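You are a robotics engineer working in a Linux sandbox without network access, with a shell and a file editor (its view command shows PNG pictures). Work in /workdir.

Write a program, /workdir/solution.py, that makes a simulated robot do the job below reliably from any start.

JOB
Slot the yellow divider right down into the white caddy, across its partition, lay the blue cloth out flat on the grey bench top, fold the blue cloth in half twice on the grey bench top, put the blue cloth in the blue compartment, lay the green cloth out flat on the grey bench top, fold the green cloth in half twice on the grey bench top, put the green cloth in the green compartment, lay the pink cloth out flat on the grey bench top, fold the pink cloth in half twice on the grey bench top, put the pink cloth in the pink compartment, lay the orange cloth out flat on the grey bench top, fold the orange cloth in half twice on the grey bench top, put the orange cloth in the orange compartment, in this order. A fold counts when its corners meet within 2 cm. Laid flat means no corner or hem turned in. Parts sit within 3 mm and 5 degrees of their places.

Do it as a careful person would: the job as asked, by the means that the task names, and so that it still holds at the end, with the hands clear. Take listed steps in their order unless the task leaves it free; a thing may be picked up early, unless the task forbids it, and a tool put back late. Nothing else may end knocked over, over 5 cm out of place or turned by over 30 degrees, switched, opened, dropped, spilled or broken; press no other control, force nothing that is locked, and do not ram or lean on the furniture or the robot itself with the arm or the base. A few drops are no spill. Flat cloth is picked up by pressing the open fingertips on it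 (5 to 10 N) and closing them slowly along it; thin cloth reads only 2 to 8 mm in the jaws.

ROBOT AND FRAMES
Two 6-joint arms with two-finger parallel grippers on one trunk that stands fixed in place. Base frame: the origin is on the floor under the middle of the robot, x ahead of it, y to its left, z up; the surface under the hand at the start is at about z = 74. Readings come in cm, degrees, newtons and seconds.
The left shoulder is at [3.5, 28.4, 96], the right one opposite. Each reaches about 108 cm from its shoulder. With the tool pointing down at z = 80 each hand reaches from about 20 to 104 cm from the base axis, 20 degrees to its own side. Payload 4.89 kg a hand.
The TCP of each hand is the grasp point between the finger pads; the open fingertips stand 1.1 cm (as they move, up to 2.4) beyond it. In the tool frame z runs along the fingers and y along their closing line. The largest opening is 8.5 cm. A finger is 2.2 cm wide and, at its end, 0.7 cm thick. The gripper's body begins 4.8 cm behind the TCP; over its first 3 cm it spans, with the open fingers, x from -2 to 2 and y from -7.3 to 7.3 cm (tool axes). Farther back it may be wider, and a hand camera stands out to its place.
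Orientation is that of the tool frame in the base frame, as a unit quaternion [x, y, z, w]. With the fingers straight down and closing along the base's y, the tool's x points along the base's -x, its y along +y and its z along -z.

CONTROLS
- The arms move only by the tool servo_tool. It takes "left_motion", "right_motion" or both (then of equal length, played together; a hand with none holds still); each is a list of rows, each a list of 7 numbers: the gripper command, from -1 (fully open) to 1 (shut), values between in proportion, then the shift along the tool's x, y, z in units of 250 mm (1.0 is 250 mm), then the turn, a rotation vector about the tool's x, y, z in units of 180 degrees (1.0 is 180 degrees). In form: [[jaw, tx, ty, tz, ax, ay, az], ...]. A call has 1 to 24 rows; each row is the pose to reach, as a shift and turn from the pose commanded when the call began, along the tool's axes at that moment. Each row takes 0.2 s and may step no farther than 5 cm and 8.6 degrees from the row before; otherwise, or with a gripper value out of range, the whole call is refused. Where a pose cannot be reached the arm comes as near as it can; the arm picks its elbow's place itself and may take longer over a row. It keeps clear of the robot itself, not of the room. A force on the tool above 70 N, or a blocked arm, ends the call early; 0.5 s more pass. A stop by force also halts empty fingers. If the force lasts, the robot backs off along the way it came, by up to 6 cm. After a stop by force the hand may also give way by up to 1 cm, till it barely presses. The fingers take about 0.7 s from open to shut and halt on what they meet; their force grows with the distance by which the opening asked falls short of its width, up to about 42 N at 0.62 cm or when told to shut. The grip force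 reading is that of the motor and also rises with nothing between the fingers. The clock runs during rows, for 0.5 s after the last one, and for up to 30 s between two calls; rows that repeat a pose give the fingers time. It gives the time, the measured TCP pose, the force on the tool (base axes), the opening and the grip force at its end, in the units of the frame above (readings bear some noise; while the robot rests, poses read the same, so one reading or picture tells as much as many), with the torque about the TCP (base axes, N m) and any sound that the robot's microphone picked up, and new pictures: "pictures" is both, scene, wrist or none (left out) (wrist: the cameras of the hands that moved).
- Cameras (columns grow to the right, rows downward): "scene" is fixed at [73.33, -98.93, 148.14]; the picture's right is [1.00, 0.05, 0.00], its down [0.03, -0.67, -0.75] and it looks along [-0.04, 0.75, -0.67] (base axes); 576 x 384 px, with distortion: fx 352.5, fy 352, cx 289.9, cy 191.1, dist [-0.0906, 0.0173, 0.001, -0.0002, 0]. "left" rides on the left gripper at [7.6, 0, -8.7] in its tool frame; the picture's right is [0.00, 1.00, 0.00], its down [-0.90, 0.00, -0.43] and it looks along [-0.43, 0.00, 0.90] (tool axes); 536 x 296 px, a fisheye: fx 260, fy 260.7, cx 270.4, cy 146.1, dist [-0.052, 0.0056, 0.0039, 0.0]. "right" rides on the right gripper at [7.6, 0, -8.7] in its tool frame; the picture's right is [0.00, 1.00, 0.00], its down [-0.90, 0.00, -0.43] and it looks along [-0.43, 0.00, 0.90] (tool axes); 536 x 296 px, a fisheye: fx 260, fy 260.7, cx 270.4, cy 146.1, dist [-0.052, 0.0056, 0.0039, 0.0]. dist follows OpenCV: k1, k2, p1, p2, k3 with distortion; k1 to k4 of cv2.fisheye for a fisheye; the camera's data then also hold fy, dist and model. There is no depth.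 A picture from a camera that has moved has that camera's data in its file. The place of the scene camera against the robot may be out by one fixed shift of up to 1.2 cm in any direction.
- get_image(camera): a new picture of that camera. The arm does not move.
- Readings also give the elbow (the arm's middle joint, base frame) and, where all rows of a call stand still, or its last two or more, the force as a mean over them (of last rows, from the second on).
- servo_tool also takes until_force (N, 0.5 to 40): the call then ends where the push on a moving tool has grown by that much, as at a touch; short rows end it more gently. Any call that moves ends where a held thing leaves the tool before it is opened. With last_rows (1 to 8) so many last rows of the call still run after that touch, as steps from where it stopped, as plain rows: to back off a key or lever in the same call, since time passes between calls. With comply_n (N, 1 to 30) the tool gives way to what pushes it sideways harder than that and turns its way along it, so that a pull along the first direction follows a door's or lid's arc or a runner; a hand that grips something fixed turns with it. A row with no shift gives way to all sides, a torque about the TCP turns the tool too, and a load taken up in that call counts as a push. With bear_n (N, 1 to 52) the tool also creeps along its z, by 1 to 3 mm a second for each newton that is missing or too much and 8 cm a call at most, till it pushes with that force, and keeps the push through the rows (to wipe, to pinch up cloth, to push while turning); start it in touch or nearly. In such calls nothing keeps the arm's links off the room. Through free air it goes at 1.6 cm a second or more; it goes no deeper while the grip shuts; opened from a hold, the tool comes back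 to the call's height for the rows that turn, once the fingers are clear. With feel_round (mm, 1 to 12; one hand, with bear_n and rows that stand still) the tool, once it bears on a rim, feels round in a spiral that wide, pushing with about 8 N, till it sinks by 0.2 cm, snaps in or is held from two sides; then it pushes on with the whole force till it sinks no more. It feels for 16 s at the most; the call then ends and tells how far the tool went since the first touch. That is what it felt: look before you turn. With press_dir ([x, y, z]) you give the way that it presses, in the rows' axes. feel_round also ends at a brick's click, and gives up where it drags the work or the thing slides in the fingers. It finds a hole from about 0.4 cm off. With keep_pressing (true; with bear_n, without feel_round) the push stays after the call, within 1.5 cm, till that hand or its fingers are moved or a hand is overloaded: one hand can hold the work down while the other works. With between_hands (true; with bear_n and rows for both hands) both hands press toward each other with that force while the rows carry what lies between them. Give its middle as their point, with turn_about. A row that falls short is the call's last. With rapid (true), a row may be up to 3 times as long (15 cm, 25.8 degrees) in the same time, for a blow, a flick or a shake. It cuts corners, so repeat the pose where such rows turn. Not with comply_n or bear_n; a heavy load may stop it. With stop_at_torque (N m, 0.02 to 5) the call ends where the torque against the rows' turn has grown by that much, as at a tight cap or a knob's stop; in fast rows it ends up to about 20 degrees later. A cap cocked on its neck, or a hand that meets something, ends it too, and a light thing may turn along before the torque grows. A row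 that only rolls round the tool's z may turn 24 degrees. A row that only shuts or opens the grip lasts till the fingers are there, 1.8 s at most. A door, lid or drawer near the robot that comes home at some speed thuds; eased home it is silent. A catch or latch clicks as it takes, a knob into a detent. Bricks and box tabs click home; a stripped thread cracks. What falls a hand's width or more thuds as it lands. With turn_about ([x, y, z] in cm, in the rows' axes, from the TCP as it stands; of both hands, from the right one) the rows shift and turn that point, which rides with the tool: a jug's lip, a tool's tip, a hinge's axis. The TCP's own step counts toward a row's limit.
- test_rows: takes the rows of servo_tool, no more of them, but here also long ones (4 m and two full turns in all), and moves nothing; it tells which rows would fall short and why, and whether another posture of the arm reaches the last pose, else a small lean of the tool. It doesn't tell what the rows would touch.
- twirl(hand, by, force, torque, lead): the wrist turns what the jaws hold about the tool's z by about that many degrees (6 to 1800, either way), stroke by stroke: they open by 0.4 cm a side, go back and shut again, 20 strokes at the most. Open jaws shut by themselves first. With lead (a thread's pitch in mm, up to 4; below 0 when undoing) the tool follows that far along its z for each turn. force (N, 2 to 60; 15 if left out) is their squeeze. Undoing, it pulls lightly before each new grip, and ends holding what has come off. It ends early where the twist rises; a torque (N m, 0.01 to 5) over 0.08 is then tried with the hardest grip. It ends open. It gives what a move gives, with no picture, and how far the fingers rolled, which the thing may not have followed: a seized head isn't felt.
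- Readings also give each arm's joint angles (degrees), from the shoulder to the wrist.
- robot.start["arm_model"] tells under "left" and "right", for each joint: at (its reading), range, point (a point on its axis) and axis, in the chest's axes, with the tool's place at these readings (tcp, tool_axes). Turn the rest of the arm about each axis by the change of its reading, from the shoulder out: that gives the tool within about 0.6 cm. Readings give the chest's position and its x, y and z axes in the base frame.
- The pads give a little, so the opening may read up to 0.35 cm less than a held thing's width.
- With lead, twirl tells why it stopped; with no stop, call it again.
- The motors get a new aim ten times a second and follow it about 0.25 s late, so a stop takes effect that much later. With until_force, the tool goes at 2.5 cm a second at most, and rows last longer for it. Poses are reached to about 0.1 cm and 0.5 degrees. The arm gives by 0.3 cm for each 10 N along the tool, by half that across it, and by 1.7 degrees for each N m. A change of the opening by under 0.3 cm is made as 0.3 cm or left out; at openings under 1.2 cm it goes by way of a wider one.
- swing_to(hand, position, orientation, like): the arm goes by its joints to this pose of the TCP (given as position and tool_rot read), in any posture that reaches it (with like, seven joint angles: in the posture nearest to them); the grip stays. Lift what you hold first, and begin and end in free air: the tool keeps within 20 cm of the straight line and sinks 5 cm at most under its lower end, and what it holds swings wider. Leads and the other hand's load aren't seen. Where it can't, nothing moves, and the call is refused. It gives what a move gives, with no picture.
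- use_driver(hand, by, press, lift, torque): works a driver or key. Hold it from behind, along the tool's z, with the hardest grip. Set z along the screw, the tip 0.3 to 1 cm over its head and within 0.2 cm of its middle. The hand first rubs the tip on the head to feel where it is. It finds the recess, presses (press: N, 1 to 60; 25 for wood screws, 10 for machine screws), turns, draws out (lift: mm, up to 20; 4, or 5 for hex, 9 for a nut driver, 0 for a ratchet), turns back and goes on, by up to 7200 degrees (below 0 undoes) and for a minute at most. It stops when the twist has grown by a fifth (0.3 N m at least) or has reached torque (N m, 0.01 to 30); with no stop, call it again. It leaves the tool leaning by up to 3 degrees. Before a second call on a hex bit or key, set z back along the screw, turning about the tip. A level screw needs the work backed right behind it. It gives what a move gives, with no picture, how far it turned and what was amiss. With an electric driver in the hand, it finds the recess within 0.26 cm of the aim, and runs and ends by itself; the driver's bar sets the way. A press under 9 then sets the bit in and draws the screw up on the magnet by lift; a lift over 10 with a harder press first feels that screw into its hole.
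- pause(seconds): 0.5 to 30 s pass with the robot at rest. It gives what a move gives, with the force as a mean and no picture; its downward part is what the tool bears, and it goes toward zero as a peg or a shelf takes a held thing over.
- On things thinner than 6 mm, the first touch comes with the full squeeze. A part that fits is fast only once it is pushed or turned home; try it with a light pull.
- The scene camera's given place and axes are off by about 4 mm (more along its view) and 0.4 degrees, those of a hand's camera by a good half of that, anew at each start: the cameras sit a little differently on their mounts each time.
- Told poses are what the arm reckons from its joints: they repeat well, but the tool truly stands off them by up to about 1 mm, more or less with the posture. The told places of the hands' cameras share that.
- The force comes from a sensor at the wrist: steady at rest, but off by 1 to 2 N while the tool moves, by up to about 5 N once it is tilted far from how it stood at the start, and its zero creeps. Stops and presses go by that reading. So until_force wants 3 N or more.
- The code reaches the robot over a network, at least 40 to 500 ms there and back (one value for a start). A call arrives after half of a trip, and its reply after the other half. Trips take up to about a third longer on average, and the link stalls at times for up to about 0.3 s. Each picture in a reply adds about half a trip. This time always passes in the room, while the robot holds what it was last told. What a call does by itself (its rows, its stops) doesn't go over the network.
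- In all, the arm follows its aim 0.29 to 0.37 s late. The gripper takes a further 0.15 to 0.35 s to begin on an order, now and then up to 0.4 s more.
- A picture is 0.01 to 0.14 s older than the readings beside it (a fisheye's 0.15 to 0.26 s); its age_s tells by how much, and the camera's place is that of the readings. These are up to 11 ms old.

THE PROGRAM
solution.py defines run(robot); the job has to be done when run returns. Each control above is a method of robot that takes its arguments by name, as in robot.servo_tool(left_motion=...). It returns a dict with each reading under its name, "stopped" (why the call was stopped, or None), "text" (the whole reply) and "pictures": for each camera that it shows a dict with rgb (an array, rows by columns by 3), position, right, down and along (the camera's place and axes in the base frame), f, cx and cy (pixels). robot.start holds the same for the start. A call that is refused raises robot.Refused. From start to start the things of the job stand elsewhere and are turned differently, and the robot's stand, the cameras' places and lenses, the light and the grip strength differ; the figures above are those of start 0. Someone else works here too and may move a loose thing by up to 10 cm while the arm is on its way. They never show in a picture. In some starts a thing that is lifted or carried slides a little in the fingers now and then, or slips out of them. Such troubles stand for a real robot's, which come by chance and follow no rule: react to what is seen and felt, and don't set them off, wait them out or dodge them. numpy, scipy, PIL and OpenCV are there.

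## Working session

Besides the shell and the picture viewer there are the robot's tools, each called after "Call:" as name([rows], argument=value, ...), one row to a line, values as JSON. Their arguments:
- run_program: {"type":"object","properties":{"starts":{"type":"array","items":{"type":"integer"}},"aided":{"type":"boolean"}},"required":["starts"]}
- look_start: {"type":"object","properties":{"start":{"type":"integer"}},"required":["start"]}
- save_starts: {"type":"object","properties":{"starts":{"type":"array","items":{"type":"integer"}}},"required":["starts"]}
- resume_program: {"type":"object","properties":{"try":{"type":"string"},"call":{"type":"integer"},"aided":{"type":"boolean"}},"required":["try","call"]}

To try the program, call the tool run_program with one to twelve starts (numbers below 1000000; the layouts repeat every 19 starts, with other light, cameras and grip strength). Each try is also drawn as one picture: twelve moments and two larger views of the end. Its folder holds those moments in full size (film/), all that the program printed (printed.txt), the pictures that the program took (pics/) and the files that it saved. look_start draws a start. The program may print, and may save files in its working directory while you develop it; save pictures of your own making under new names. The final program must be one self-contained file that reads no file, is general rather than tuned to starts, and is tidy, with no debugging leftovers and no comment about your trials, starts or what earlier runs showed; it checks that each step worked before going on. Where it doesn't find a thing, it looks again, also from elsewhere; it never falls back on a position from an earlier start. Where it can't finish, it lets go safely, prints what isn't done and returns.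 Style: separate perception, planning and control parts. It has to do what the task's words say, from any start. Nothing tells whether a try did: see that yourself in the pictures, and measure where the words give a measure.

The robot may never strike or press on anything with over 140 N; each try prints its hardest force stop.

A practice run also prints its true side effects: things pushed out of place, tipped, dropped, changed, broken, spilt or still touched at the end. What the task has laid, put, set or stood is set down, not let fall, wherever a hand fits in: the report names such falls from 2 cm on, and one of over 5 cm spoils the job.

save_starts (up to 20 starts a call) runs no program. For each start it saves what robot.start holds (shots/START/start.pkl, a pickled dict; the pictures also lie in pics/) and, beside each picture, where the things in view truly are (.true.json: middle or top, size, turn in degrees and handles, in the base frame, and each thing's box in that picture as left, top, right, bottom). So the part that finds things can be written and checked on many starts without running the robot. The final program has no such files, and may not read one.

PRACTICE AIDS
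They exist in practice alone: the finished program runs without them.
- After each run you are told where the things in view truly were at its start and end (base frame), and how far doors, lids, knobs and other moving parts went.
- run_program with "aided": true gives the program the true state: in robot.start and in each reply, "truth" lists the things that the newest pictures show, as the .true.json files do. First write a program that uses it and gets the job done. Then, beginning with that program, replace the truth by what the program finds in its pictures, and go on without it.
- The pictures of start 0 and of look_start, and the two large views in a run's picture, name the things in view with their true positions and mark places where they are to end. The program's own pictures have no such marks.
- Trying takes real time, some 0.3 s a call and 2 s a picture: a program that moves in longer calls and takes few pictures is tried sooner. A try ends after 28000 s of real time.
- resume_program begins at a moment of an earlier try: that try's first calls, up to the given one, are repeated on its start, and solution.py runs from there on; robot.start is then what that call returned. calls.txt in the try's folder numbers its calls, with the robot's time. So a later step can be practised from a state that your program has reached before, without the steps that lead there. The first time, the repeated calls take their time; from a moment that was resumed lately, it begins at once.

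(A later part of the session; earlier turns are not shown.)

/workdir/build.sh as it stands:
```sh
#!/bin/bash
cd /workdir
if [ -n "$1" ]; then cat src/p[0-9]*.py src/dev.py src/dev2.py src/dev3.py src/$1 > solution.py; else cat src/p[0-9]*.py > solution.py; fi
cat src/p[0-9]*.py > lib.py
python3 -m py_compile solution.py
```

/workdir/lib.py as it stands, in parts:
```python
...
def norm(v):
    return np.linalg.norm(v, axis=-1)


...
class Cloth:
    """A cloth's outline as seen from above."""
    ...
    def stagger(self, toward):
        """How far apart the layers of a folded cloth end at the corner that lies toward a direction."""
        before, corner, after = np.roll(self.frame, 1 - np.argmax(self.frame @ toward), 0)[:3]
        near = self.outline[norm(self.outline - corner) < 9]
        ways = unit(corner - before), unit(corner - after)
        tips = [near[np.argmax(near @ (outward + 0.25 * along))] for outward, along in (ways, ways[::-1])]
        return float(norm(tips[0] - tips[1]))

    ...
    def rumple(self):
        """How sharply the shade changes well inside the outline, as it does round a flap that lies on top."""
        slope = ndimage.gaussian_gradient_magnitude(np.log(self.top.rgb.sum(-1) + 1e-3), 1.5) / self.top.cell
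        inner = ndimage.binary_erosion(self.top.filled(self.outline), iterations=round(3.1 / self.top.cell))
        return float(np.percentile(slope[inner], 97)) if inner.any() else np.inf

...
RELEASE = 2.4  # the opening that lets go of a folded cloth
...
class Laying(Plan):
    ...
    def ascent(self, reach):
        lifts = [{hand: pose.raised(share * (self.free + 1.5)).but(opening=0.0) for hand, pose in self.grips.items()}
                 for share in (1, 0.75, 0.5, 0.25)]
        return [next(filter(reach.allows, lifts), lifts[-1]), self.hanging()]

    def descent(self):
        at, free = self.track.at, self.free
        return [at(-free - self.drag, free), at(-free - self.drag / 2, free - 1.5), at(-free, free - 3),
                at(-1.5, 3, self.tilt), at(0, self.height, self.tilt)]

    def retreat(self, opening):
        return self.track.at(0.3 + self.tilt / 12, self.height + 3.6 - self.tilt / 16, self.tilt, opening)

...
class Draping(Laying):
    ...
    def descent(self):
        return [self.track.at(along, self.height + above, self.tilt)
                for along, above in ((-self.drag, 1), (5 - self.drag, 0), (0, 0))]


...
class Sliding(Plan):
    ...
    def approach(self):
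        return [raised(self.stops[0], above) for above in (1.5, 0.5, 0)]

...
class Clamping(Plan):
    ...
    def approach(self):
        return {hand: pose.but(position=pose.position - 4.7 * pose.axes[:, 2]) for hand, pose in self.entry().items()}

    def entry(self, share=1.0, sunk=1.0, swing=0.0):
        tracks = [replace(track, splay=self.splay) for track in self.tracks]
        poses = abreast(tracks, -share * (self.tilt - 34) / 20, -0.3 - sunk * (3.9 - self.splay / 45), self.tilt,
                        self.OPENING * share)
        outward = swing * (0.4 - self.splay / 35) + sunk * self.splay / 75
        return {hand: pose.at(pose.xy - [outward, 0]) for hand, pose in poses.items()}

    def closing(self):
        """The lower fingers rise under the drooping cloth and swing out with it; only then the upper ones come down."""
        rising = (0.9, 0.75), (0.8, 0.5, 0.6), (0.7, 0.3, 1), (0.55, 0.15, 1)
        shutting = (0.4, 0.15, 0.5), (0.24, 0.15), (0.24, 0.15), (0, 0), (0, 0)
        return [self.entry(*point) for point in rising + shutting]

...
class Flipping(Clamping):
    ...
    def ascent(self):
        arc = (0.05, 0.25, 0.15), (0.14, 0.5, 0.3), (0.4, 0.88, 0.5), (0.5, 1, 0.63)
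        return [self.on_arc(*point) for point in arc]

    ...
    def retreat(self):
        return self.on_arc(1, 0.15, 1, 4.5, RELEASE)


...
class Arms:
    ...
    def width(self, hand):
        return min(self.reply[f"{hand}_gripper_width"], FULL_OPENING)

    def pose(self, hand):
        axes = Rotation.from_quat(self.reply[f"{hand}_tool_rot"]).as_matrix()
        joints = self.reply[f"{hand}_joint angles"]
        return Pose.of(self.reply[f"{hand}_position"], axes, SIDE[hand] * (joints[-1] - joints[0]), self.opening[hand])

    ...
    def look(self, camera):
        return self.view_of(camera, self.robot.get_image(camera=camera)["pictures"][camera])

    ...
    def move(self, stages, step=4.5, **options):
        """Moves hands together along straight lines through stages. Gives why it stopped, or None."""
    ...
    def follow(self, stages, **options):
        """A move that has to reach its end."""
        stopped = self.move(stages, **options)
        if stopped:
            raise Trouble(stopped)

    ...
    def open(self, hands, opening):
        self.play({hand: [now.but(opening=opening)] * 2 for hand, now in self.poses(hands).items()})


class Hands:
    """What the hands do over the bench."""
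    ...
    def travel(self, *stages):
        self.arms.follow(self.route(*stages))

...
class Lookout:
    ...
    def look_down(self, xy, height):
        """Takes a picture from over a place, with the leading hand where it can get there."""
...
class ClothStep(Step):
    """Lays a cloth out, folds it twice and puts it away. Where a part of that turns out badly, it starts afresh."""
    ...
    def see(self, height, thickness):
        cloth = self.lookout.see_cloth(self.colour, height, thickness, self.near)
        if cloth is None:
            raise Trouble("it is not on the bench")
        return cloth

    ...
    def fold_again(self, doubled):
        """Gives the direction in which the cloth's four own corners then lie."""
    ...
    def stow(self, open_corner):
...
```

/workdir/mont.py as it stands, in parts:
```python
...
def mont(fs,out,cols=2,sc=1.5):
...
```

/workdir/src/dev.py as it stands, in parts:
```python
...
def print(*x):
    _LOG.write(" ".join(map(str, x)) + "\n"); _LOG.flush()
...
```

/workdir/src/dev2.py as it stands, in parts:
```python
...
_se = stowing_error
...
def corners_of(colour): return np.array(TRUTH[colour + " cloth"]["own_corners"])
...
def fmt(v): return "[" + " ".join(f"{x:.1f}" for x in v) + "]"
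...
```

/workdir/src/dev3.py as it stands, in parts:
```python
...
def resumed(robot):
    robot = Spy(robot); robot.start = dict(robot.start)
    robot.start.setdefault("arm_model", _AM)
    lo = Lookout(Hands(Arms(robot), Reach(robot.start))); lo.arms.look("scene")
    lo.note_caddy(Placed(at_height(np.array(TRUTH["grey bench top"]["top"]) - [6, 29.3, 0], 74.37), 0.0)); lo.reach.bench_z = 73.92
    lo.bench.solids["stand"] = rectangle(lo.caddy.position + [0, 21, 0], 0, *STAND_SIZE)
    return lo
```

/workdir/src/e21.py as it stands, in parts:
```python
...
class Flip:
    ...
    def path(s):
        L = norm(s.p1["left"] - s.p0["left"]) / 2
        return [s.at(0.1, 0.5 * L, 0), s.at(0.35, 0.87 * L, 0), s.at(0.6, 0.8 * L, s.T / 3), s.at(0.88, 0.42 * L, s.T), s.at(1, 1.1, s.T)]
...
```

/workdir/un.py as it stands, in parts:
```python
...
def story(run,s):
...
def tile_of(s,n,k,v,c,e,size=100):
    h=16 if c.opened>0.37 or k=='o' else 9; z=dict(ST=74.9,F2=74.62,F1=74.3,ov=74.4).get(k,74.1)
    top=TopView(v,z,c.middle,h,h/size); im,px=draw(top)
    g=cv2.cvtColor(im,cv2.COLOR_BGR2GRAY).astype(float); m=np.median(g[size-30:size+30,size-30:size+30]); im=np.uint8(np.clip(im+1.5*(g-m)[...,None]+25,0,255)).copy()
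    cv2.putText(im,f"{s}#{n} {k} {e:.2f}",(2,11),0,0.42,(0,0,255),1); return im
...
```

```bash
cd /workdir && python3 t44.py 050 051 052; nproc; python3 un.py 053 285 286 287 288 289 290
```

```text
to146   60/0  209b 0.6 F2 [-0.1  0.2 -0.2] [ 0.0  0.5  0.4] z0.7 d [ 0.0 -0.1 -0.3] [-0.2 -0.8 -0.8] [ 0.1  0.6  0.7  0.8]
to146   60/0  216b 0.8 F2 [-0.1  0.6  0.2] [ 0.1  0.1  0.3] z1.1 d [-0.0 -0.5 -0.8] [-0.1 -0.3 -0.2] [ 0.4  0.6  0.7  0.8]
to56    54/0  218b 1.0 F2 [-0.1  0.7  0.0] [-0.1  0.8  0.7] z0.7 d [-0.1 -0.6 -0.7] [-0.0 -0.1  0.1] [ 0.1  0.4  0.5  0.8]
to145   60/0  222b 0.8 F2 [-0.2  0.1 -0.2] [ 0.0  0.5  0.4] z1.2 d [ 0.0 -0.0 -0.5] [-0.1 -0.6 -0.4] [ 0.6  0.7  0.9  1.1]
to146   60/0  227b 0.6 F2 [-0.2  0.8  0.4] [ 0.0  0.1  0.1] z0.7 d [ 0.0 -0.8 -1.0] [-0.0 -0.3 -0.3] [ 0.1  0.6  0.7  0.8]
to56    60/0  249b 1.2 F2 [-0.1  0.2 -0.2] [ 0.0  0.7  0.6] z0.8 d [ 0.0 -0.5 -0.8] [-0.1 -0.2 -0.0] [ 0.3  0.5  0.7  0.8]
to58    52/15 250b 1.0 F2 [ 0.3  0.0 -0.1] [-0.3  0.1  0.1] z1.1 d [-0.2 -0.2 -0.5] [ 0.2  0.4  0.5] [ 0.1  0.7  0.6  0.8]
to145   60/0  253b 1.5 F2 [ 0.4  0.3  0.3] [-1.3  0.2  0.1] z0.8 d [-0.1 -0.3 -0.7] [-0.2 -0.5 -0.4] [ 0.5  0.5  0.6  0.8]
to-125  60/0  253g 0.6 F2 [-0.1  0.5  0.5] [ 0.1  0.4  0.3] z1.0 d [-0.1 -0.1 -0.6] [-0.2 -0.5 -0.4] [ 0.1  0.6  0.8  0.9]
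to145   60/0  253p 0.4 F2 [ 0.0  0.4  0.2] [ 0.0  0.3  0.3] z0.7 d [ 0.0 -0.3 -0.3] [-0.2 -0.4 -0.6] [ 0.1  0.3  0.5  0.8]
to-120  60/0  253o 1.2 F2 [-0.0  0.3  1.2] [-0.2 -0.2 -0.2] z1.4 d [-0.1 -0.2 -0.4] [-0.2 -0.9 -0.8] [ 0.2  0.8  0.9  1.6]
to146   60/0  254b 1.3 F2 [ 0.3  0.8  0.6] [-0.3 -0.1  0.2] z0.4 d [-0.2 -0.2 -0.5] [-0.4 -1.0 -1.1] [ 0.2  0.2  0.5  0.7]
to-125  60/0  254g 0.6 F2 [ 0.0  0.1 -0.1] [ 0.0  0.9  0.8] z0.8 d [-0.0 -0.1 -0.3] [-0.2 -0.7 -0.6] [ 0.1  0.3  0.6  0.8]
to146   60/0  260b 0.6 F2 [-0.1  0.4 -0.1] [ 0.0  0.6  0.6] z1.0 d [-0.1 -0.5 -0.5] [-0.0 -0.1 -0.4] [ 0.4  0.6  0.9  1.0]
to-124  60/0  260g 0.9 F2 [ 0.0 -0.1 -0.6] [ 0.0  0.0  0.2] z1.7 d [ 0.0 -0.1 -0.2] [-0.3 -0.5 -0.6] [ 0.1  0.4  0.6  1.6]
to146   60/0  260p 0.7 F2 [ 0.1  0.0 -0.1] [-0.1  0.2  0.3] z0.6 d [-0.1 -0.3 -0.4] [-0.1 -0.7 -0.8] [ 0.1  0.3  0.5  0.6]
to57    54/0  264b 0.9 F2 [ 0.5 -0.3 -0.2] [-0.3  0.2 -0.2] z2.0 d [-0.1  0.9 -0.1] [ 0.1 -0.5 -0.2] [ 0.2  0.5  0.6  1.0]
to56    60/0  249b 1.0 F2 [-0.2  0.4 -0.2] [-0.1  0.3  0.4] z0.8 d [-0.0 -0.6 -0.8] [ 0.0 -0.2 -0.1] [ 0.1  0.5  0.7  0.8]
to-124  60/0  249g 1.7 F2 [ 0.5 -0.8  0.3] [-0.2 -0.7 -0.1] z1.5 d [-0.2 -0.2 -0.4] [-0.3 -0.7 -0.3] [ 0.1  0.3  0.6  1.1]
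to146   60/0  249p 0.9 F2 [ 0.7  0.5  0.6] [-0.1 -0.1  0.2] z1.1 d [-0.5 -0.2 -0.7] [-0.2 -0.7 -0.8] [ 0.1  0.2  0.4  1.0]
to-124  60/0  249o 0.7 F2 [ 0.5  0.0  0.2] [-0.4  0.0 -0.0] z0.9 d [ 0.0 -0.1 -0.4] [ 0.0 -0.3 -0.3] [ 0.2  0.3  0.4  1.1]
to57    52/15 269b 0.8 F2 [-0.2  1.0  0.6] [-0.1  0.0 -0.3] z0.7 d [ 0.2 -0.4 -0.7] [-0.1  0.1  0.7] [ 0.4  0.5  0.8  0.9]
to-121  52/15 269g 1.3 F2 [ 0.1 -0.2 -1.1] [-0.1  0.5 -0.3] z1.9 d [ 0.3  0.2  0.3] [ 0.1  0.3  0.7] [ 0.2  0.4  0.5  1.5]
to-123  52/15 269g 2.4 F2 [ 0.3 -1.5 -0.9] [-0.1 -1.3 -0.5] z1.0 d [ 1.2  1.1  1.2] [ 1.2  0.9  1.2] [ 0.1  0.4  1.0  0.8]
to147   52/15 269p 2.7 F2 [-0.8 -0.2 -1.3] [-2.5 -0.1 -0.8] z1.3 d [ 0.0  0.0 -0.2] [-0.1 -0.2 -0.0] [ 0.1  0.3  0.3  1.3]
to-123  52/15 269o 0.7 F2 [-0.4  0.3 -0.3] [-0.1 -0.3 -0.5] z0.9 d [ 0.3 -0.1 -0.2] [-0.0  0.3  0.3] [ 0.1  0.2  0.5  0.8]
to55    54/8  275b 0.5 F2 [ 0.1 -0.1  0.1] [-0.1  0.1  0.2] z1.1 d [-0.2 -0.4 -0.5] [ 0.0  0.1  0.1] [ 0.1  0.3  0.4  1.1]
to-125  54/0  275g 1.7 F2 [ 0.1  1.0 -0.2] [-0.2  0.4 -0.5] z1.9 d [ 0.0  0.0 -0.2] [-0.4 -0.8 -0.8] [ 0.1  0.4  0.7  1.5]
to146   60/0  280b 0.7 F2 [-0.2  0.5 -0.2] [ 0.1  0.3  0.2] z0.9 d [ 0.0 -0.4 -0.4] [-0.2 -0.4 -0.4] [ 0.1  0.6  0.8  0.9]
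to-125  60/0  280g 0.9 F2 [-0.0  0.1 -0.3] [-0.2 -0.0 -0.4] z2.1 d [-0.2 -0.2 -0.4] [ 0.0 -0.1 -0.1] [ 0.4  0.8  1.4  1.8]
to146   60/0  280p 0.8 F2 [-0.1  0.3 -0.2] [-0.1  0.7  0.4] z0.6 d [ 0.0 -0.3 -0.4] [-0.1 -0.5 -0.7] [ 0.1  0.3  0.4  0.6]
to-125  60/0  280o 0.5 F2 [ 0.7  0.5  0.7] [-0.1  0.3  0.5] z0.3 d [-0.3 -0.3 -0.7] [-0.2 -0.4 -0.5] [ 0.1  0.4  0.3  0.5]
to56    54/8  283b 0.9 F2 [-0.1  0.4  0.0] [-0.1  0.0 -0.2] z1.3 d [-0.0 -0.3 -0.8] [ 0.1 -0.0  0.5] [ 0.3  0.5  0.7  0.9]
to146   60/0  284b 0.7 F2 [ 0.0  0.8  0.3] [ 0.1  0.5  0.5] z0.7 d [ 0.1 -0.5 -0.7] [-0.1 -0.5 -0.4] [ 0.1  0.5  0.6  0.8]
to-126  60/0  284g 0.6 F2 [ 0.2  0.7  0.5] [-0.0  0.3  0.2] z0.6 d [-0.2 -0.4 -0.8] [-0.3 -0.8 -0.7] [ 0.1  0.2  0.4  0.8]
to147   60/0  284p 1.2 F2 [-0.7  1.0 -0.0] [-0.2 -0.2  0.1] z0.6 d [ 0.2 -0.6 -0.8] [-0.1 -0.3 -0.5] [ 0.1  0.3  0.6  0.7]
to-124  60/0  284o 0.4 F2 [ 0.2  0.4  0.4] [-0.2  0.2  0.2] z1.1 d [-0.1 -0.4 -0.6] [-0.2 -0.4 -0.4] [ 0.1  0.3  1.1  1.2]
to14 [ 0.0 -0.3 -0.5 -0.1 -0.5 -0.4] [ 0.1  0.2  0.2  0.1  0.2  0.3]
ST [-0.0  0.1 -0.5 -0.2 -0.1 -0.2] [ 0.4  0.3  0.4  0.5  0.5  0.5]
to56 [-0.0 -0.5 -0.8 -0.0 -0.1  0.0] [ 0.0  0.1  0.1  0.1  0.1  0.2]
to58 [-0.2 -0.2 -0.5  0.2  0.4  0.5] [ 0.0  0.0  0.0  0.0  0.0  0.0]
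to-1 [-0.0 -0.1 -0.4 -0.2 -0.4 -0.4] [ 0.4  0.4  0.5  0.4  0.5  0.6]
to57 [ 0.1  0.2 -0.4 -0.0 -0.2  0.3] [ 0.2  0.7  0.3  0.1  0.3  0.5]
to55 [-0.2 -0.4 -0.5  0.0  0.1  0.1] [ 0.0  0.0  0.0  0.0  0.0  0.0]
2
285 b o0.39 o0.36 o0.32 u0.78 u0.07 u-0.27 F1-0.62 > F2-0.79 > ST-1.11
285 g o0.22 o0.63 o0.58 u7.38 u0.10 u-0.07 F1-0.85 > F2-0.74 > ST-0.93
285 p o0.28 o0.32 o0.70 u5.35 u1.38 u1.27 u-0.15 F1-0.70 > F2-0.74 > ST-1.07
285 o o0.38 o0.38 u13.12 u0.91 u0.39 u-0.06 F1-0.74 > F2-0.43 > ST-0.54
286 b o0.32 o0.35 o0.28 o0.25 o0.26 o0.38 o0.35 u13.00 u-0.07 u-0.35 u-0.34 F1-0.41 > F2-0.43 > ST-0.77
286 g o0.24 o0.60 o0.61 u4.52 u-0.31 u-0.29 F1-0.63 > F2-0.27 > ST-0.63
286 p o0.25 o0.58 u-0.27 u-0.28 u-0.36 u-0.17 F1-0.30 > F2-0.61 > ST-0.98
286 o o0.39 o0.49 o0.49 o0.44 o0.47 u4.91 u2.61 u1.49 u-0.28 u-0.27 F1-0.16 > F2-0.58 > ST-0.79
287 b o0.40 o0.36 o0.31 u0.32 u-0.34 u-0.29 F1-0.50 > F2-0.74 > ST-0.96
287 g o0.21 o0.67 u7.29 u0.57 u0.36 u0.36 u0.46 u0.39 u0.52 u0.36 u0.24 u0.18 F1-0.31 > F2-0.62 > ST-0.86
287 p o0.22 o0.59 o0.59 u8.93 u-0.35 u-0.20 F10.17 > F2-0.67 > ST-1.01
287 o o0.39 o0.45 o0.45 o0.45 o0.49 o0.72 o0.26 o0.28 o0.67 o0.66 u7.24 u-0.30 u-0.26 F1-0.19 > F2-0.74 o0.27 o0.27 ST-0.88
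288 b o0.36 o0.34 u8.61 u-0.16 u-0.28 F1-0.50 > F2-0.33 > ST-1.12
288 g o0.50 u4.97 u-0.36 u1.36 u7.36 u7.11 u-0.06 F1-0.63 > F2-0.19 > ST-0.79
288 p o0.26 o0.24 o0.25 o0.26 o0.58 o0.61 o0.61 o0.70 u5.73 u-0.25 u-0.24 u-0.18 F1-0.47 > F2-0.23 > ST-0.79
288 o o0.38 u0.77 u-0.15 u0.40 u0.55 u-0.14 F1-0.43 > F2-0.70 > ST0.78 o0.33 o0.52 u5.52 u-0.25 u0.06 u-0.01 u0.06 u0.04 F1-0.21 > F2-0.86 > ST-0.95
289 b o0.34 o0.36 o0.32 u0.78 u0.17 u-0.25 F1-0.71 > F2-0.91 > ST-1.04
289 g o0.22 u5.89 u6.03 u-0.28 u-0.29 F1-0.70 > F2-0.41 > ST-0.78
289 p o0.28 o0.53 u11.34 u9.24 u1.50 u1.25 u1.33 u1.67 u0.25 u-0.16 u-0.04 F1-0.46 > F2-1.07 > > ST-0.50
289 o o0.38 u6.09 u-0.15 u-0.09 F1-0.66 > F2-0.49 > ST-1.06
290 b o0.39 o0.36 o0.33 u5.95 u-0.04 u-0.27 u-0.16 F1-0.42 > F2-0.69 > > ST-1.24
290 g o0.22 o0.33 o0.33 o0.42 o0.41 o0.59 u8.61 u5.61 u6.27 u-0.27 u-0.18 F1-0.68 > F2-0.68 > ST-1.00
290 p o0.28 o0.29 o0.41 o0.40 o0.43 u2.54 u-0.27 u-0.18 F1-0.61 > F2-0.69 > ST-1.14
290 o o0.38 o0.49 o0.48 o0.61 u11.37 u10.52 u6.26 u0.75 u0.10 u1.21 u0.08 u-0.14 u-0.05 F1-0.55 > F2-0.94 > ST-1.16
```

```bash
cd /workdir && cat > /tmp/a1.py <<'E'
from un import *
T=[]
for s,l in ((286,'g'),(287,'g'),(288,'b'),(285,'b'),(288,'g'),(288,'p'),(289,'g'),(285,'o')):
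    S=[r for r in story('053',s) if r[0][0]==l]
    for k in ('F2','ST'):
        r=[r for r in S if r[2]==k][-1]
        T.append(tile_of(s,*r[1:],size=170))
mont(T,'v/a.png',4,1)
E
PYTHONPATH=.:$PYTHONPATH python3 /tmp/a1.py
```

```text
(no output)
```

View /workdir/v/a.png

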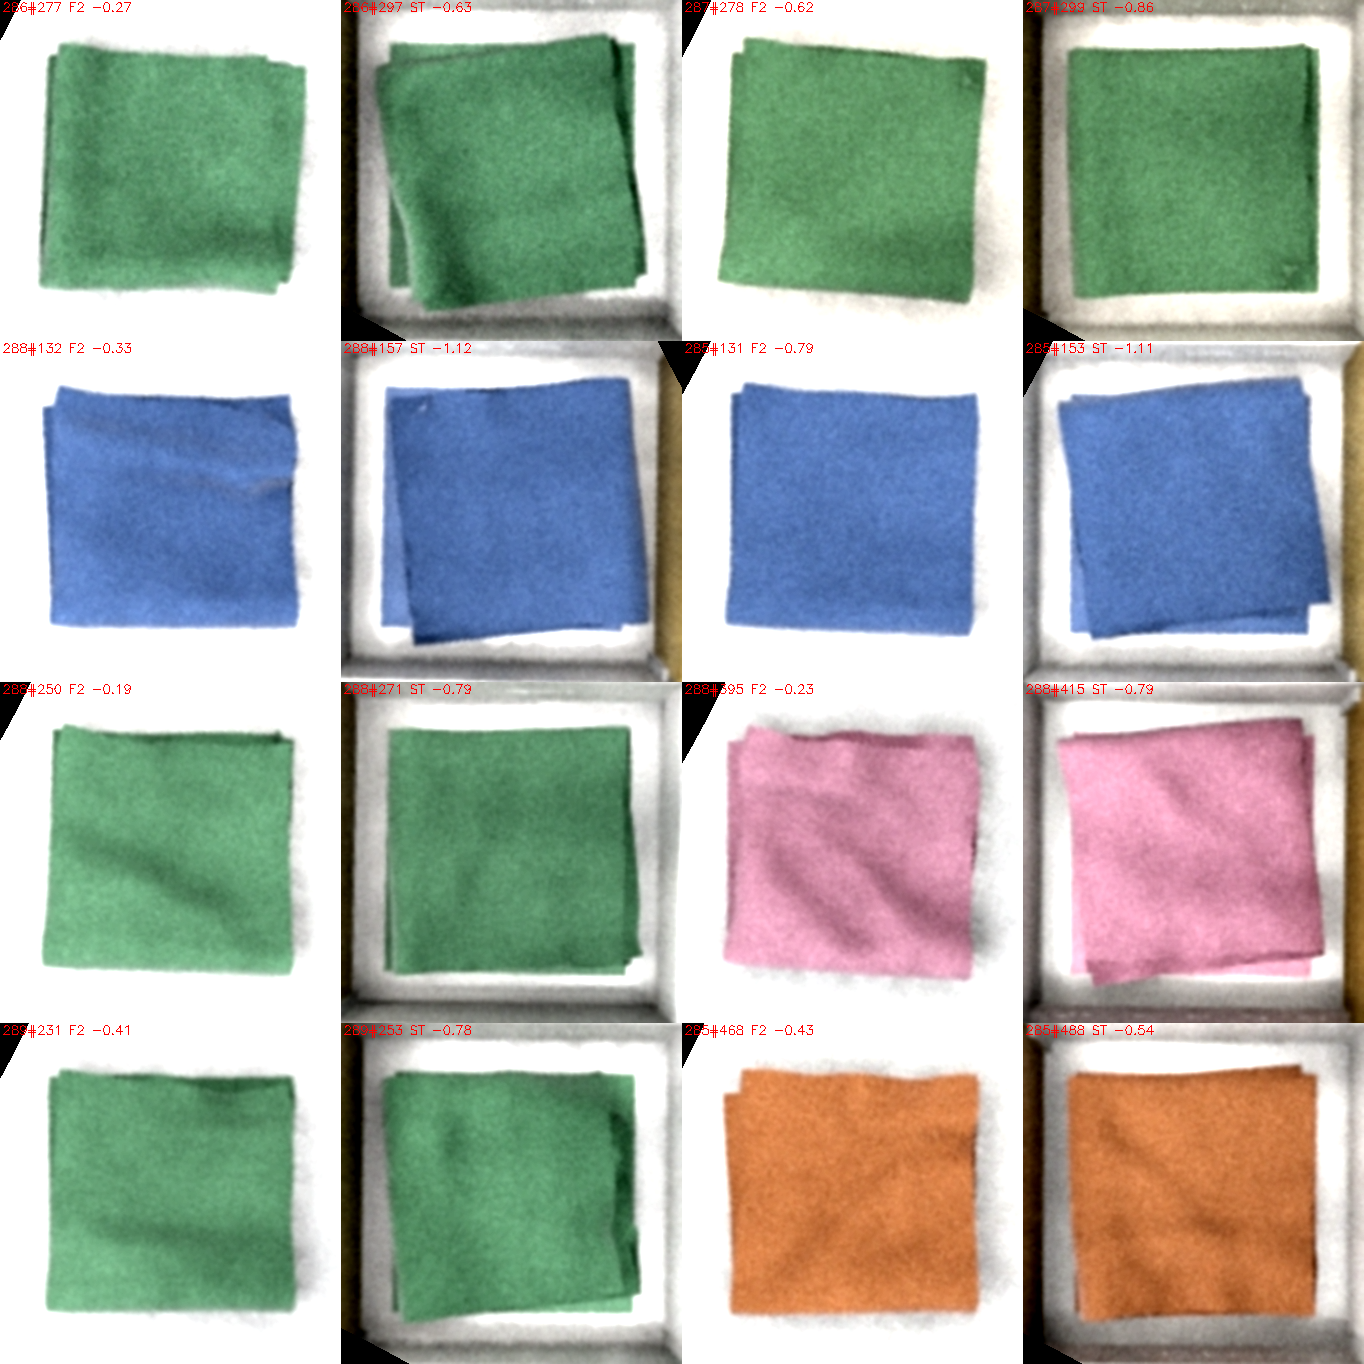

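```bash
cd /workdir && cat src/e35.py src/e36.py; sed -n 105,145p runs/053_start288/calls.txt | tr '\n' ';'; echo; ls runs/053_start288/pics | grep png | sed -n 10,32p | tr '\n' ' '; cat src/p3_plan.py; cat tv.py
```

```text
CAP[0] = 1500
_f1 = Cloth.first_fold_error
Cloth.first_fold_error = lambda self, w: _f1(self, w) - 0.5
CAP[0] = 2100
_f1 = Cloth.first_fold_error
Cloth.first_fold_error = lambda self, w: _f1(self, w) - 0.6
_f2 = Cloth.second_fold_error
Cloth.second_fold_error = lambda self, w: _f2(self, w) - 0.5
_se2 = stowing_error
def stowing_error(*a): return _se2(*a) - 3
_fold = ClothStep.fold
def _alt(self, flat):
    FOLD_SENSE[0] = 1 if (CLOTHS.index(self.colour) + round(self.lookout.caddy.position[0] / 5)) % 2 else -1
    print("VAR", "away" if FOLD_SENSE[0] > 0 else "toward")
    return _fold(self, flat)
ClothStep.fold = _alt
105 257.8 s test_rows;106 264.1 s servo_tool;107 266.6 s servo_tool;108 272.2 s servo_tool;109 274.0 s servo_tool;110 276.8 s servo_tool;111 276.9 s get_image;112 277.2 s test_rows;113 277.3 s test_rows;114 280.3 s servo_tool;115 283.0 s servo_tool;116 286.3 s servo_tool;117 291.9 s servo_tool;118 294.6 s servo_tool;119 294.7 s get_image;120 298.6 s servo_tool;121 300.2 s servo_tool;122 302.2 s servo_tool;123 306.0 s servo_tool;124 306.1 s get_image;125 308.8 s servo_tool;126 309.0 s get_image;127 309.4 s test_rows;128 315.1 s servo_tool;129 317.7 s servo_tool;130 321.7 s servo_tool;131 323.5 s servo_tool;132 328.0 s servo_tool;133 333.6 s servo_tool;134 334.8 s servo_tool;135 339.2 s servo_tool;136 342.3 s servo_tool;137 343.5 s servo_tool;138 347.3 s servo_tool;139 347.4 s get_image;140 347.7 s test_rows;141 352.6 s servo_tool;142 358.2 s servo_tool;143 360.2 s servo_tool;144 363.8 s servo_tool;145 363.9 s get_image;
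020_right.png 025_right.png 038_right.png 049_right.png 051_right.png 054_right.png 070_right.png 078_right.png 097_right.png 110_right.png 118_right.png 132_right.png 142_right.png 151_right.png 157_right.png 159_left.png 174_right.png 181_right.png 207_right.png 212_right.png 214_right.png 221_right.png 232_right.png # ======================================================================================
# Planning
# ======================================================================================

POINTING_DOWN = np.diag([-1.0, 1.0, -1.0])
CAMERA_IN_TOOL = np.array([7.6, 0.0, -8.7])
FINGERTIP_HALF_SIZE = np.array([1.1, 0.7])
FINGER_RISE = 1.3  # how far the fingertips draw back as they open


@dataclass(frozen=True)
class Pose:
    """A pose of a hand. At yaw 0 and lean 0 the fingers point down and close along the base's y;
    a positive lean swings them away from the hand's camera."""
    position: np.ndarray
    yaw: float = 0.0
    lean: float = 0.0
    opening: float = FULL_OPENING
    roll: float = 0.0

    @classmethod
    def of(cls, position, axes, rough_yaw, opening):
        yaw, pitch, roll = Rotation.from_matrix(axes @ POINTING_DOWN).as_euler("ZYX", degrees=True)
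        return cls(np.array(position, float), wrap(yaw, about=rough_yaw), -pitch, opening, roll)

    @cached_property
    def axes(self):
        return turn("ZYX", [self.yaw, -self.lean, self.roll]) @ POINTING_DOWN

    @property
    def xy(self):
        return self.position[:2]

    @property
    def tips(self):
        return self.position + (FINGERTIP - FINGER_RISE * (self.opening / FULL_OPENING) ** 2) * self.axes[:, 2]

    def but(self, **changes):
        return replace(self, **changes)

    def at(self, xy=None, z=None):
        return self.but(position=at_height(self.xy if xy is None else xy, self.position[2] if z is None else z))

    def raised(self, by):
        return self.at(z=self.position[2] + by)

    def spun(self, by):
        """The pose turned about the hand's own axis."""
        return Pose.of(self.position, self.axes @ turn("z", -by), self.yaw + by, self.opening)

    def swung(self, by):
        """The pose turned about the line between the fingertips, with the wrist going away from the camera."""
        pose = Pose.of(self.position, self.axes @ turn("y", by), self.yaw, self.opening)
        return pose.but(position=pose.position + self.tips - pose.tips)

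    def angle_to(self, other):
        """How far, at the most, the hand turns on the straight way to another pose."""
        return np.hypot(abs(other.yaw - self.yaw) + abs(other.roll - self.roll), other.lean - self.lean)

    def toward(self, other, share):
        return Pose(*(a + share * (b - a) for a, b in zip(astuple(self), astuple(other))))


def touching(xy, z, yaw, opening=0.0, tilt=(0.0, 0.0)):
    """The pose that has the fingertips over a place and their lowest edge at a height.

    'tilt' points the way that the wrist leans; its length is the angle.
    """
    pose = Pose(at_height(xy, z), yaw, -direction(yaw) @ tilt, opening, -leftward(direction(yaw)) @ tilt)
    edge = abs(pose.axes[2, :2]) @ (FINGERTIP_HALF_SIZE + [0, opening / 2])
    return pose.but(position=2 * pose.position - pose.tips).raised(edge)


def viewpoint(xy, z, yaw=0.0, lean=-14.0):
    """The pose that puts the hand's camera over a place, which then shows clear of the fingers."""
    pose = Pose(at_height(xy, z), yaw, lean)
    return pose.but(position=pose.position - pose.axes @ CAMERA_IN_TOOL)


class Reach:
    """A simple model of the two arms: what they reach and how near they come to each other."""

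    PLATE_EDGE = (10.5, -15.0)  # the upper front edge of the plate that bears the arms: ahead of and above their bases

    def __init__(self, start):
        self.bench_x, self.bench_z = 0.0, NOMINAL_BENCH_Z  # the bench's near edge
        self.base = {}
        for hand in HANDS:
            model = start["arm_model"][hand]
            joints = np.array(model["point"]) + start["chest position"]
            tcp = np.array(model["tcp"]) + start["chest position"]
            sideways = np.array(model["axis"][1])
            in_plane = joints - np.outer(joints @ sideways, sideways)
            self.base[hand] = joints[0]
            self.length = norm(in_plane[3] - in_plane[1]) + norm(in_plane[4] - in_plane[3])
            self.offset = abs((joints[5] - joints[0]) @ sideways)
            self.hand_length = abs((joints[5] - tcp) @ model["axis"][6])
            self.wrist_length = abs((joints[6] - joints[5]) @ model["axis"][5])

    def wrist(self, pose):
        return pose.position - self.hand_length * pose.axes[:, 2]

    def bearing(self, hand, xy):
        """The heading of the arm's plane; the hand can turn nearly half a turn either way from it."""
        ray = np.asarray(xy)[:2] - self.base[hand][:2]
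        return heading(ray) + SIDE[hand] * np.degrees(np.arcsin(min(1.0, self.offset / norm(ray))))

    def wrist_joints(self, hand, pose):
        """The places of the wrist's three joints, from the hand's to the forearm's."""
        wrist = self.wrist(pose)
        left = at_height(direction(self.bearing(hand, wrist) + 90), 0)
        bend = wrist - self.wrist_length * unit(np.cross(pose.axes[:, 2], left))
        return wrist, bend, bend + SIDE[hand] * self.offset * left

    def spare(self, hand, pose):
        """How much of the arm's length is left over in this pose."""
        return self.length - norm(self.wrist_joints(hand, pose)[2] - self.base[hand])

    def reaches(self, hand, pose):
        wrist, bend, forearm = self.wrist_joints(hand, pose)
        base = self.base[hand]
        clears_trunk = norm(np.maximum((bend - base)[::2] - self.PLATE_EDGE, 0)) > 4.8 and forearm[0] > base[0] + 15
        clears_bench = norm(np.maximum([self.bench_x - forearm[0], forearm[2] - self.bench_z], 0)) > 8.3
        twist = wrap(heading((bend - wrist) @ pose.axes), about=pose.yaw - self.bearing(hand, wrist))
        return (clears_trunk and clears_bench and wrist[0] > base[0] + 16.5 and norm(forearm - base) < self.length - 2.5
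                and abs(twist) < 168)

    def allows(self, *stages, gap=1.5):
        return all(all(self.reaches(*item) for item in poses.items()) and self.gap(self.with_rests(poses)) > gap
                   for poses in stages)

    def passes(self, first, last):
        """Whether the arms keep clear of each other on the straight way between two pairs of poses."""
        least = min(3.3, self.gap(first), max(self.gap(last), 1.5)) - 0.3
        return all(self.gap({hand: first[hand].toward(last[hand], share) for hand in HANDS}) > least
                   for share in np.linspace(0.1, 1, 10))

    def drawn_in(self, hand, pose):
        """The pose, moved toward the arm's base as far as it takes to reach it with ease."""
        for _ in range(60):
            if self.spare(hand, pose) > 4:
                break
            pose = pose.at(pose.xy + unit(self.base[hand][:2] - pose.xy))
        return pose

    def balls(self, hand, pose):
        """Middles and radii of balls that cover the hand, its camera, the wrist and the forearm."""
        wrist, bend, forearm = self.wrist_joints(hand, pose)
        forward = at_height(direction(self.bearing(hand, wrist)), 0)
        spread = 2.0 + pose.opening / 3
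        in_tool = [(0, pose.opening / 2, 0), (0, -pose.opening / 2, 0), (0, spread, -6), (0, -spread, -6),
                   CAMERA_IN_TOOL, (0, 0, -12), (0, 0, -18)]
        on_arm = [wrist, (wrist + bend) / 2, bend, (bend + forearm) / 2,
                  *(forearm - back * forward for back in (0, 8, 16))]
        middles = np.vstack([pose.position + np.array(in_tool) @ pose.axes.T, on_arm])
        return middles, np.array([2.0, 2.0, 2.8, 2.8, 3.2, 4.8, 4.8] + [5.0] * len(on_arm))

    def gap(self, poses):
        """The least distance between the two arms."""
        (a, radii_a), (b, radii_b) = (self.balls(hand, poses[hand]) for hand in HANDS)
        return float((norm(a[:, None] - b) - radii_a[:, None] - radii_b).min())

    def rest(self, hand, yaw=0.0):
        """A pose out of the way of the other hand and of its camera."""
        return Pose(at_height(self.base[hand][:2] + [40.0, SIDE[hand] * 8.0], self.bench_z + 30),
                    float(np.clip(yaw, -120, 120)))

    def with_rests(self, poses, now=None):
        return {hand: poses.get(hand) or self.rest(hand, now[hand].yaw if now else 0.0) for hand in HANDS}

    def midway(self, hand, first, last):
        """The pose, within easy reach, to pass between two others. A hand doesn't turn while it lies on its side."""
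        pose, flatter = first.toward(last, 0.5), max(first, last, key=lambda end: abs(end.roll))
        return self.drawn_in(hand, pose.but(yaw=flatter.yaw) if abs(flatter.roll) > 40 else pose)

    def route(self, now, goals):
        """The stages that take the hands to goals, over the things on the bench and round each other."""
        goals = self.with_rests(goals, now)
        clear = self.bench_z + FINGERTIP + 7
        first, last = ({hand: pose.at(z=max(pose.position[2], clear)) for hand, pose in poses.items()}
                       for poses in (now, goals))
        ways = [[]] + [[{**first, hand: last[hand]}] for hand in HANDS]
        for hand in HANDS:
            aside = self.rest(hand, first[hand].yaw)
            ways.append([{**first, hand: aside}, {**last, hand: aside}])
        apart = [self.with_rests({}, poses) for poses in (first, last)]
        via = next((via for via in ways if all(map(self.passes, [first] + via, via + [last]))), apart)
        stages = [first]
        for stage in (*via, last):
            stages += [{hand: self.midway(hand, stages[-1][hand], stage[hand]) for hand in HANDS}, stage]
        return stages + [goals]

    def lookout(self, hand, xy, z, yaw):
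        """The pose, turned as little as may be from a yaw, from which a hand looks down on a place."""
        wished = [viewpoint(xy, z, angle) for angle in range(-120, 121, 30)]
        options = [(self.drawn_in(hand, pose), pose) for pose in wished]
        return min(((norm(pose.xy - wish.xy) + abs(pose.yaw - yaw) / 30, pose) for pose, wish in options
                    if self.allows({hand: pose})), key=lambda option: option[0], default=(np.inf, None))


import sys,pickle,glob,numpy as np,cv2
from lib import *
from mont import mont
def load(f):
    d=pickle.load(open(f,'rb')); d['view']=View(d['pic'],View.tint_of(d['pic'])); return d
def draw(top,sc=1):
    im=np.clip(top.rgb[::-1,::-1,::-1]*190,0,255).astype(np.uint8).copy()
    im=cv2.resize(im,None,fx=sc,fy=sc,interpolation=cv2.INTER_CUBIC); n=top.rgb.shape[0]
    px=lambda p:(int((n-1-(p[1]-top.origin[1])/top.cell)*sc),int((n-1-(p[0]-top.origin[0])/top.cell)*sc))
    return im,px
def tile(f,cl,half=20,cell=0.125,z=74.5):
    d=load(f); t=d['truth'][cl+' cloth']
    top=TopView(d['view'],z,t['centre'],half,cell); im,px=draw(top)
    for k,c in enumerate(t['own_corners']):
        cv2.circle(im,px(c),3,(0,255,255),1); cv2.putText(im,f"{k}:{c[2]-74:.1f}",px(c),0,0.4,(0,255,255),1)
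    cv2.putText(im,f[5:-4],(2,10),0,0.4,(255,255,255),1)
    return im
CAD=lambda t: rectangle(t['white cloth caddy']['centre'],0,35,35) if 'white cloth caddy' in t else None
def ctile(f,cl,half=16,cell=0.12,d=None,label=None):
    d=d or load(f); t=d['truth'][cl+' cloth']
    c=find_cloth(d['view'],cl,74.15,t['centre'],CAD(d['truth']))
    top=TopView(d['view'],74.15,c.middle if c else t['centre'],half,cell); im,px=draw(top)
    for k,p in enumerate(t['own_corners']):
        cv2.circle(im,px(p),4,(0,255,255) if p[2]<74.9 else (255,255,0),1)
    if c:
        for p in c.outline[::3]: cv2.circle(im,px(p),0,(0,0,0),1)
        for k in c.corners():
            if k.promise>0.03:
                for w in (k.ahead,k.behind): cv2.line(im,px(k.tip),px(k.tip+2.5*w),(0,0,255),1)
                cv2.putText(im,f"{k.promise*100:.0f}",px(k.tip),0,0.45,(0,0,200),1)
    cv2.putText(im,label or f[5:-4]+('' if c and c.whole else ' CUT'),(2,10),0,0.4,(0,0,0),1)
    return im
```

```bash
cd /workdir && cat > /tmp/a2.py <<'E'
from un import *
for s,l in ((288,'b'),(287,'g'),(286,'g')):
    d=f'runs/053_start{s}'
    calls=[l_.split() for l_ in open(d+'/calls.txt')]
    g=[(int(c[0]),float(c[1])) for c in calls if c[3]=='get_image']
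    P=sorted(int(os.path.basename(f).split('_')[0]) for f in glob.glob(d+'/pics/*.png')); P=[p for p in P if p>0]
    print(len(g),len(P),g[:4],P[:5])
    m=dict(zip(P[-len(g):],g))
    print(s,[(r[1],r[2],m[r[1]]) for r in story('053',s) if r[0][0]==l])
E
PYTHONPATH=.:$PYTHONPATH python3 /tmp/a2.py; grep -l resumed src/*.py; cat src/x34.py | head -40
```

```text
79 79 [(1, 0.1), (3, 3.4), (5, 7.6), (7, 11.5)] [1, 3, 6, 8, 11]
288 [(51, 'o', (38, 92.9)), (54, 'o', (40, 95.8)), (70, 'u', (52, 128.5)), (78, 'u', (58, 143.6)), (97, 'u', (73, 184.6)), (110, 'F1', (84, 212.8)), (118, 'ov', (90, 225.7)), (132, 'F2', (102, 256.8)), (142, 'ov', (111, 276.9)), (157, 'ST', (124, 306.1))]
72 72 [(1, 0.1), (3, 3.9), (5, 8.1), (7, 12.1)] [1, 3, 6, 8, 11]
287 [(155, 'o', (122, 309.5)), (170, 'o', (135, 349.8)), (182, 'u', (146, 381.8)), (189, 'u', (152, 397.9)), (206, 'u', (167, 437.9)), (208, 'u', (169, 439.9)), (213, 'u', (174, 451.8)), (215, 'u', (176, 453.9)), (223, 'u', (183, 474.2)), (225, 'u', (185, 476.3)), (241, 'u', (200, 516.6)), (248, 'u', (206, 531.2)), (260, 'F1', (217, 560.1)), (266, 'ov', (223, 572.3)), (278, 'F2', (234, 603.7)), (286, 'ov', (241, 621.5)), (299, 'ST', (253, 648.8))]
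67 67 [(1, 0.1), (3, 3.0), (5, 7.3), (7, 11.3)] [1, 3, 6, 8, 11]
286 [(197, 'o', (160, 410.0)), (208, 'o', (170, 436.1)), (210, 'o', (172, 438.6)), (223, 'u', (184, 476.8)), (230, 'u', (190, 494.0)), (246, 'u', (205, 533.7)), (258, 'F1', (216, 562.2)), (265, 'ov', (222, 574.2)), (277, 'F2', (233, 603.9)), (284, 'ov', (240, 622.5)), (297, 'ST', (252, 649.4))]
src/dev3.py
src/e13.py
Cloth.unevenness = _un
@dataclass(frozen=True)
class Slide2(Sliding):
    stops: list = None
    def approach(self): return [{h: p.raised(a) for h, p in self.stops[0].items()} for a in (1.5, 0.5, 0)]
    def push(self):
        out = [self.stops[0]]
        for a, b in zip(self.stops, self.stops[1:]):
            n = 2 + int(max(norm(b[h].xy - a[h].xy) for h in a) / 1.7)
            out += [{h: a[h].toward(b[h], s) for h in a} for s in np.linspace(0, 1, n)]
        return out + out[-1:]
    def landmarks(self, reach): return [{h: p.raised(7) for h, p in self.stops[0].items()}, *self.stops]
@dataclass(frozen=True)
class Turning(Flipping):
    def at(self, back, height, spun, along=0.0, opening=0.0):
        poses = {}
        for track, goal in zip(self.tracks, self.goals):
            (hand,), span = track.yaws, norm(goal.origin - track.origin)
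            first, last = (way.at(along, height, tilt, opening)[hand] for way, tilt in ((replace(track, splay=self.splay), self.tilt), (goal, 52)))
            poses[hand] = first.toward(last, max(1 - back / span, 0.03)).spun(SIDE[hand] * spun * self.spin)
        return poses
    def ascent(self): return [self.at(*p, -0.25) for p in ((99, 3, 0.15), (99, 8, 0.4), (99, 15, 0.6), (99, 27, 0.6))]
    def descent(self): return [self.at(*p, -0.1) for p in ((30, 24, .6), (27, 22.5, .62), (24, 21, .65), (12, 12, .8), (2, 3.5, .97), (0, 1.2, 1))]
    def retreat(self): return self.at(0, 1.6, 1, 4.5, RELEASE)
def near_first(c):
    return min((np.roll(c.frame, k, 0) for k in range(4)), key=lambda f: f[:2, 0].sum())
def open_spread(s, c, hem, way, depth=HEM, tilt=40):
    f = near_first(c); z = s.reach.bench_z; spot = s.spot()
    ends = (f[0], f[1]) if hem == "near" else (f[3], f[2]); along = unit(ends[1] - ends[0]); inward = leftward(along) * (1 if hem == "near" else -1)
    swing = wrap(heading(along) + 90); yaws = {h: -90 * SIDE[h] for h in HANDS}; free = CLOTH_SIDE - depth - IN_JAWS
    grips = {h: touching(e + SIDE[h] * 2.8 * along + depth * inward, z, yaws[h] + swing, 3.6) for h, e in zip(HANDS, ends)}
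    track = Track(spot, np.array([way, 0.0]), yaws, way).spanning(np.clip(norm(ends[1] - ends[0]) - 7.1, 9, 19))
    return s.hands.choose([Laying(grips, track.moved(spot + [sh, 0, 0], 0, free - CLOTH_SIDE / 2), free, d, min(t, tilt)) for t, d, sh in itertools.product((40, 25, 10), (7, 4), (0, 3))])
def peek(s, tag):
    c = s.see(48, 0.15); k = corners_of(s.colour); d = sorted(norm(k[i, :2] - k[j, :2]) for i, j in itertools.combinations(range(4), 2))
    OUT.append(f"{tag}#{_N[0]} {c.unevenness():.1f}" + (f"/{d[0]:.1f}/{d[4]:.1f}/z{k[:, 2].max() - 74:.1f}" if c.unevenness() < 0.5 else "")); return c
def pressed(s, c, back):
    f = near_first(c); way = unit(leftward(f[2] - f[3]))
    return Track(at_height(f[2:].mean(0) - back * way, s.reach.bench_z), way, {h: heading(way) - 90 * SIDE[h] for h in HANDS}, 1, 19)
def dangle(s, c):
```

```bash
cd /workdir && cat > src/x38.py <<'E'
import builtins
def probe(arms, tag, colour, cams=("right",)):
    arms.look("scene"); c = corners_of(colour) - [0, 0, 74]
    for cam in cams: arms.look(cam)
    builtins.print(f"{tag:7s}#{_N[0]}", " ".join(fmt(p) for p in c), "tip", fmt(arms.pose("right").tips - [0, 0, 74]), "w", arms.width("left"), arms.width("right"))
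def _clamp(self, plan):
    P = lambda t: probe(self.arms, t, COL)
    builtins.print(type(plan).__name__, plan.tilt, plan.splay)
    self.travel(plan.approach()); P("appr")
    self.arms.move([plan.entry()], step=0.5, until_force=8)
    self.arms.follow(plan.closing()); P("shut")
    self.arms.follow(plan.ascent(), step=2.7); P("top")
    return True
def _put(self, plan):
    P = lambda t: probe(self.arms, t, COL)
    self.arms.follow(plan.descent(), step=2); P("down")
    self.arms.open(plan.retreat(), RELEASE); P("open")
    self.arms.move([plan.retreat()], step=1); P("out")
Hands.clamp, Hands.put_down = _clamp, _put
_f2 = Cloth.second_fold_error
def _e2(self, w):
    c = corners_of(COL); builtins.print(f"F2 #{_N[0]} E{_f2(self, w):.2f} st{self.stagger(w):.1f} r{self.rumple():.2f} MAX {norm(c[:, None, :2] - c[:, :2]).max():.2f}"); return -1
Cloth.second_fold_error = _e2
def stowing_error(*a):
    c = corners_of(COL); builtins.print(f"ST #{_N[0]} E{_se(*a):.2f} MAX {norm(c[:, None, :2] - c[:, :2]).max():.2f}"); return -1
def begin(robot):
    lo = resumed(robot); lo.look_down(lo.caddy.position[:2] + [-8, 42], 48); lo.edge
    s = ClothStep(lo, COL); s.near = np.array(TRUTH[COL + " cloth"]["centre"][:2]); return s
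E
cat > /tmp/h.py <<'E'
COL = "blue"
def run(robot):
    s = begin(robot); s.stow(s.fold_again(s.see(42, 0.4)))
E
cat src/x38.py /tmp/h.py > src/e38.py; ./build.sh e38.py
```

```text
(no output)
```

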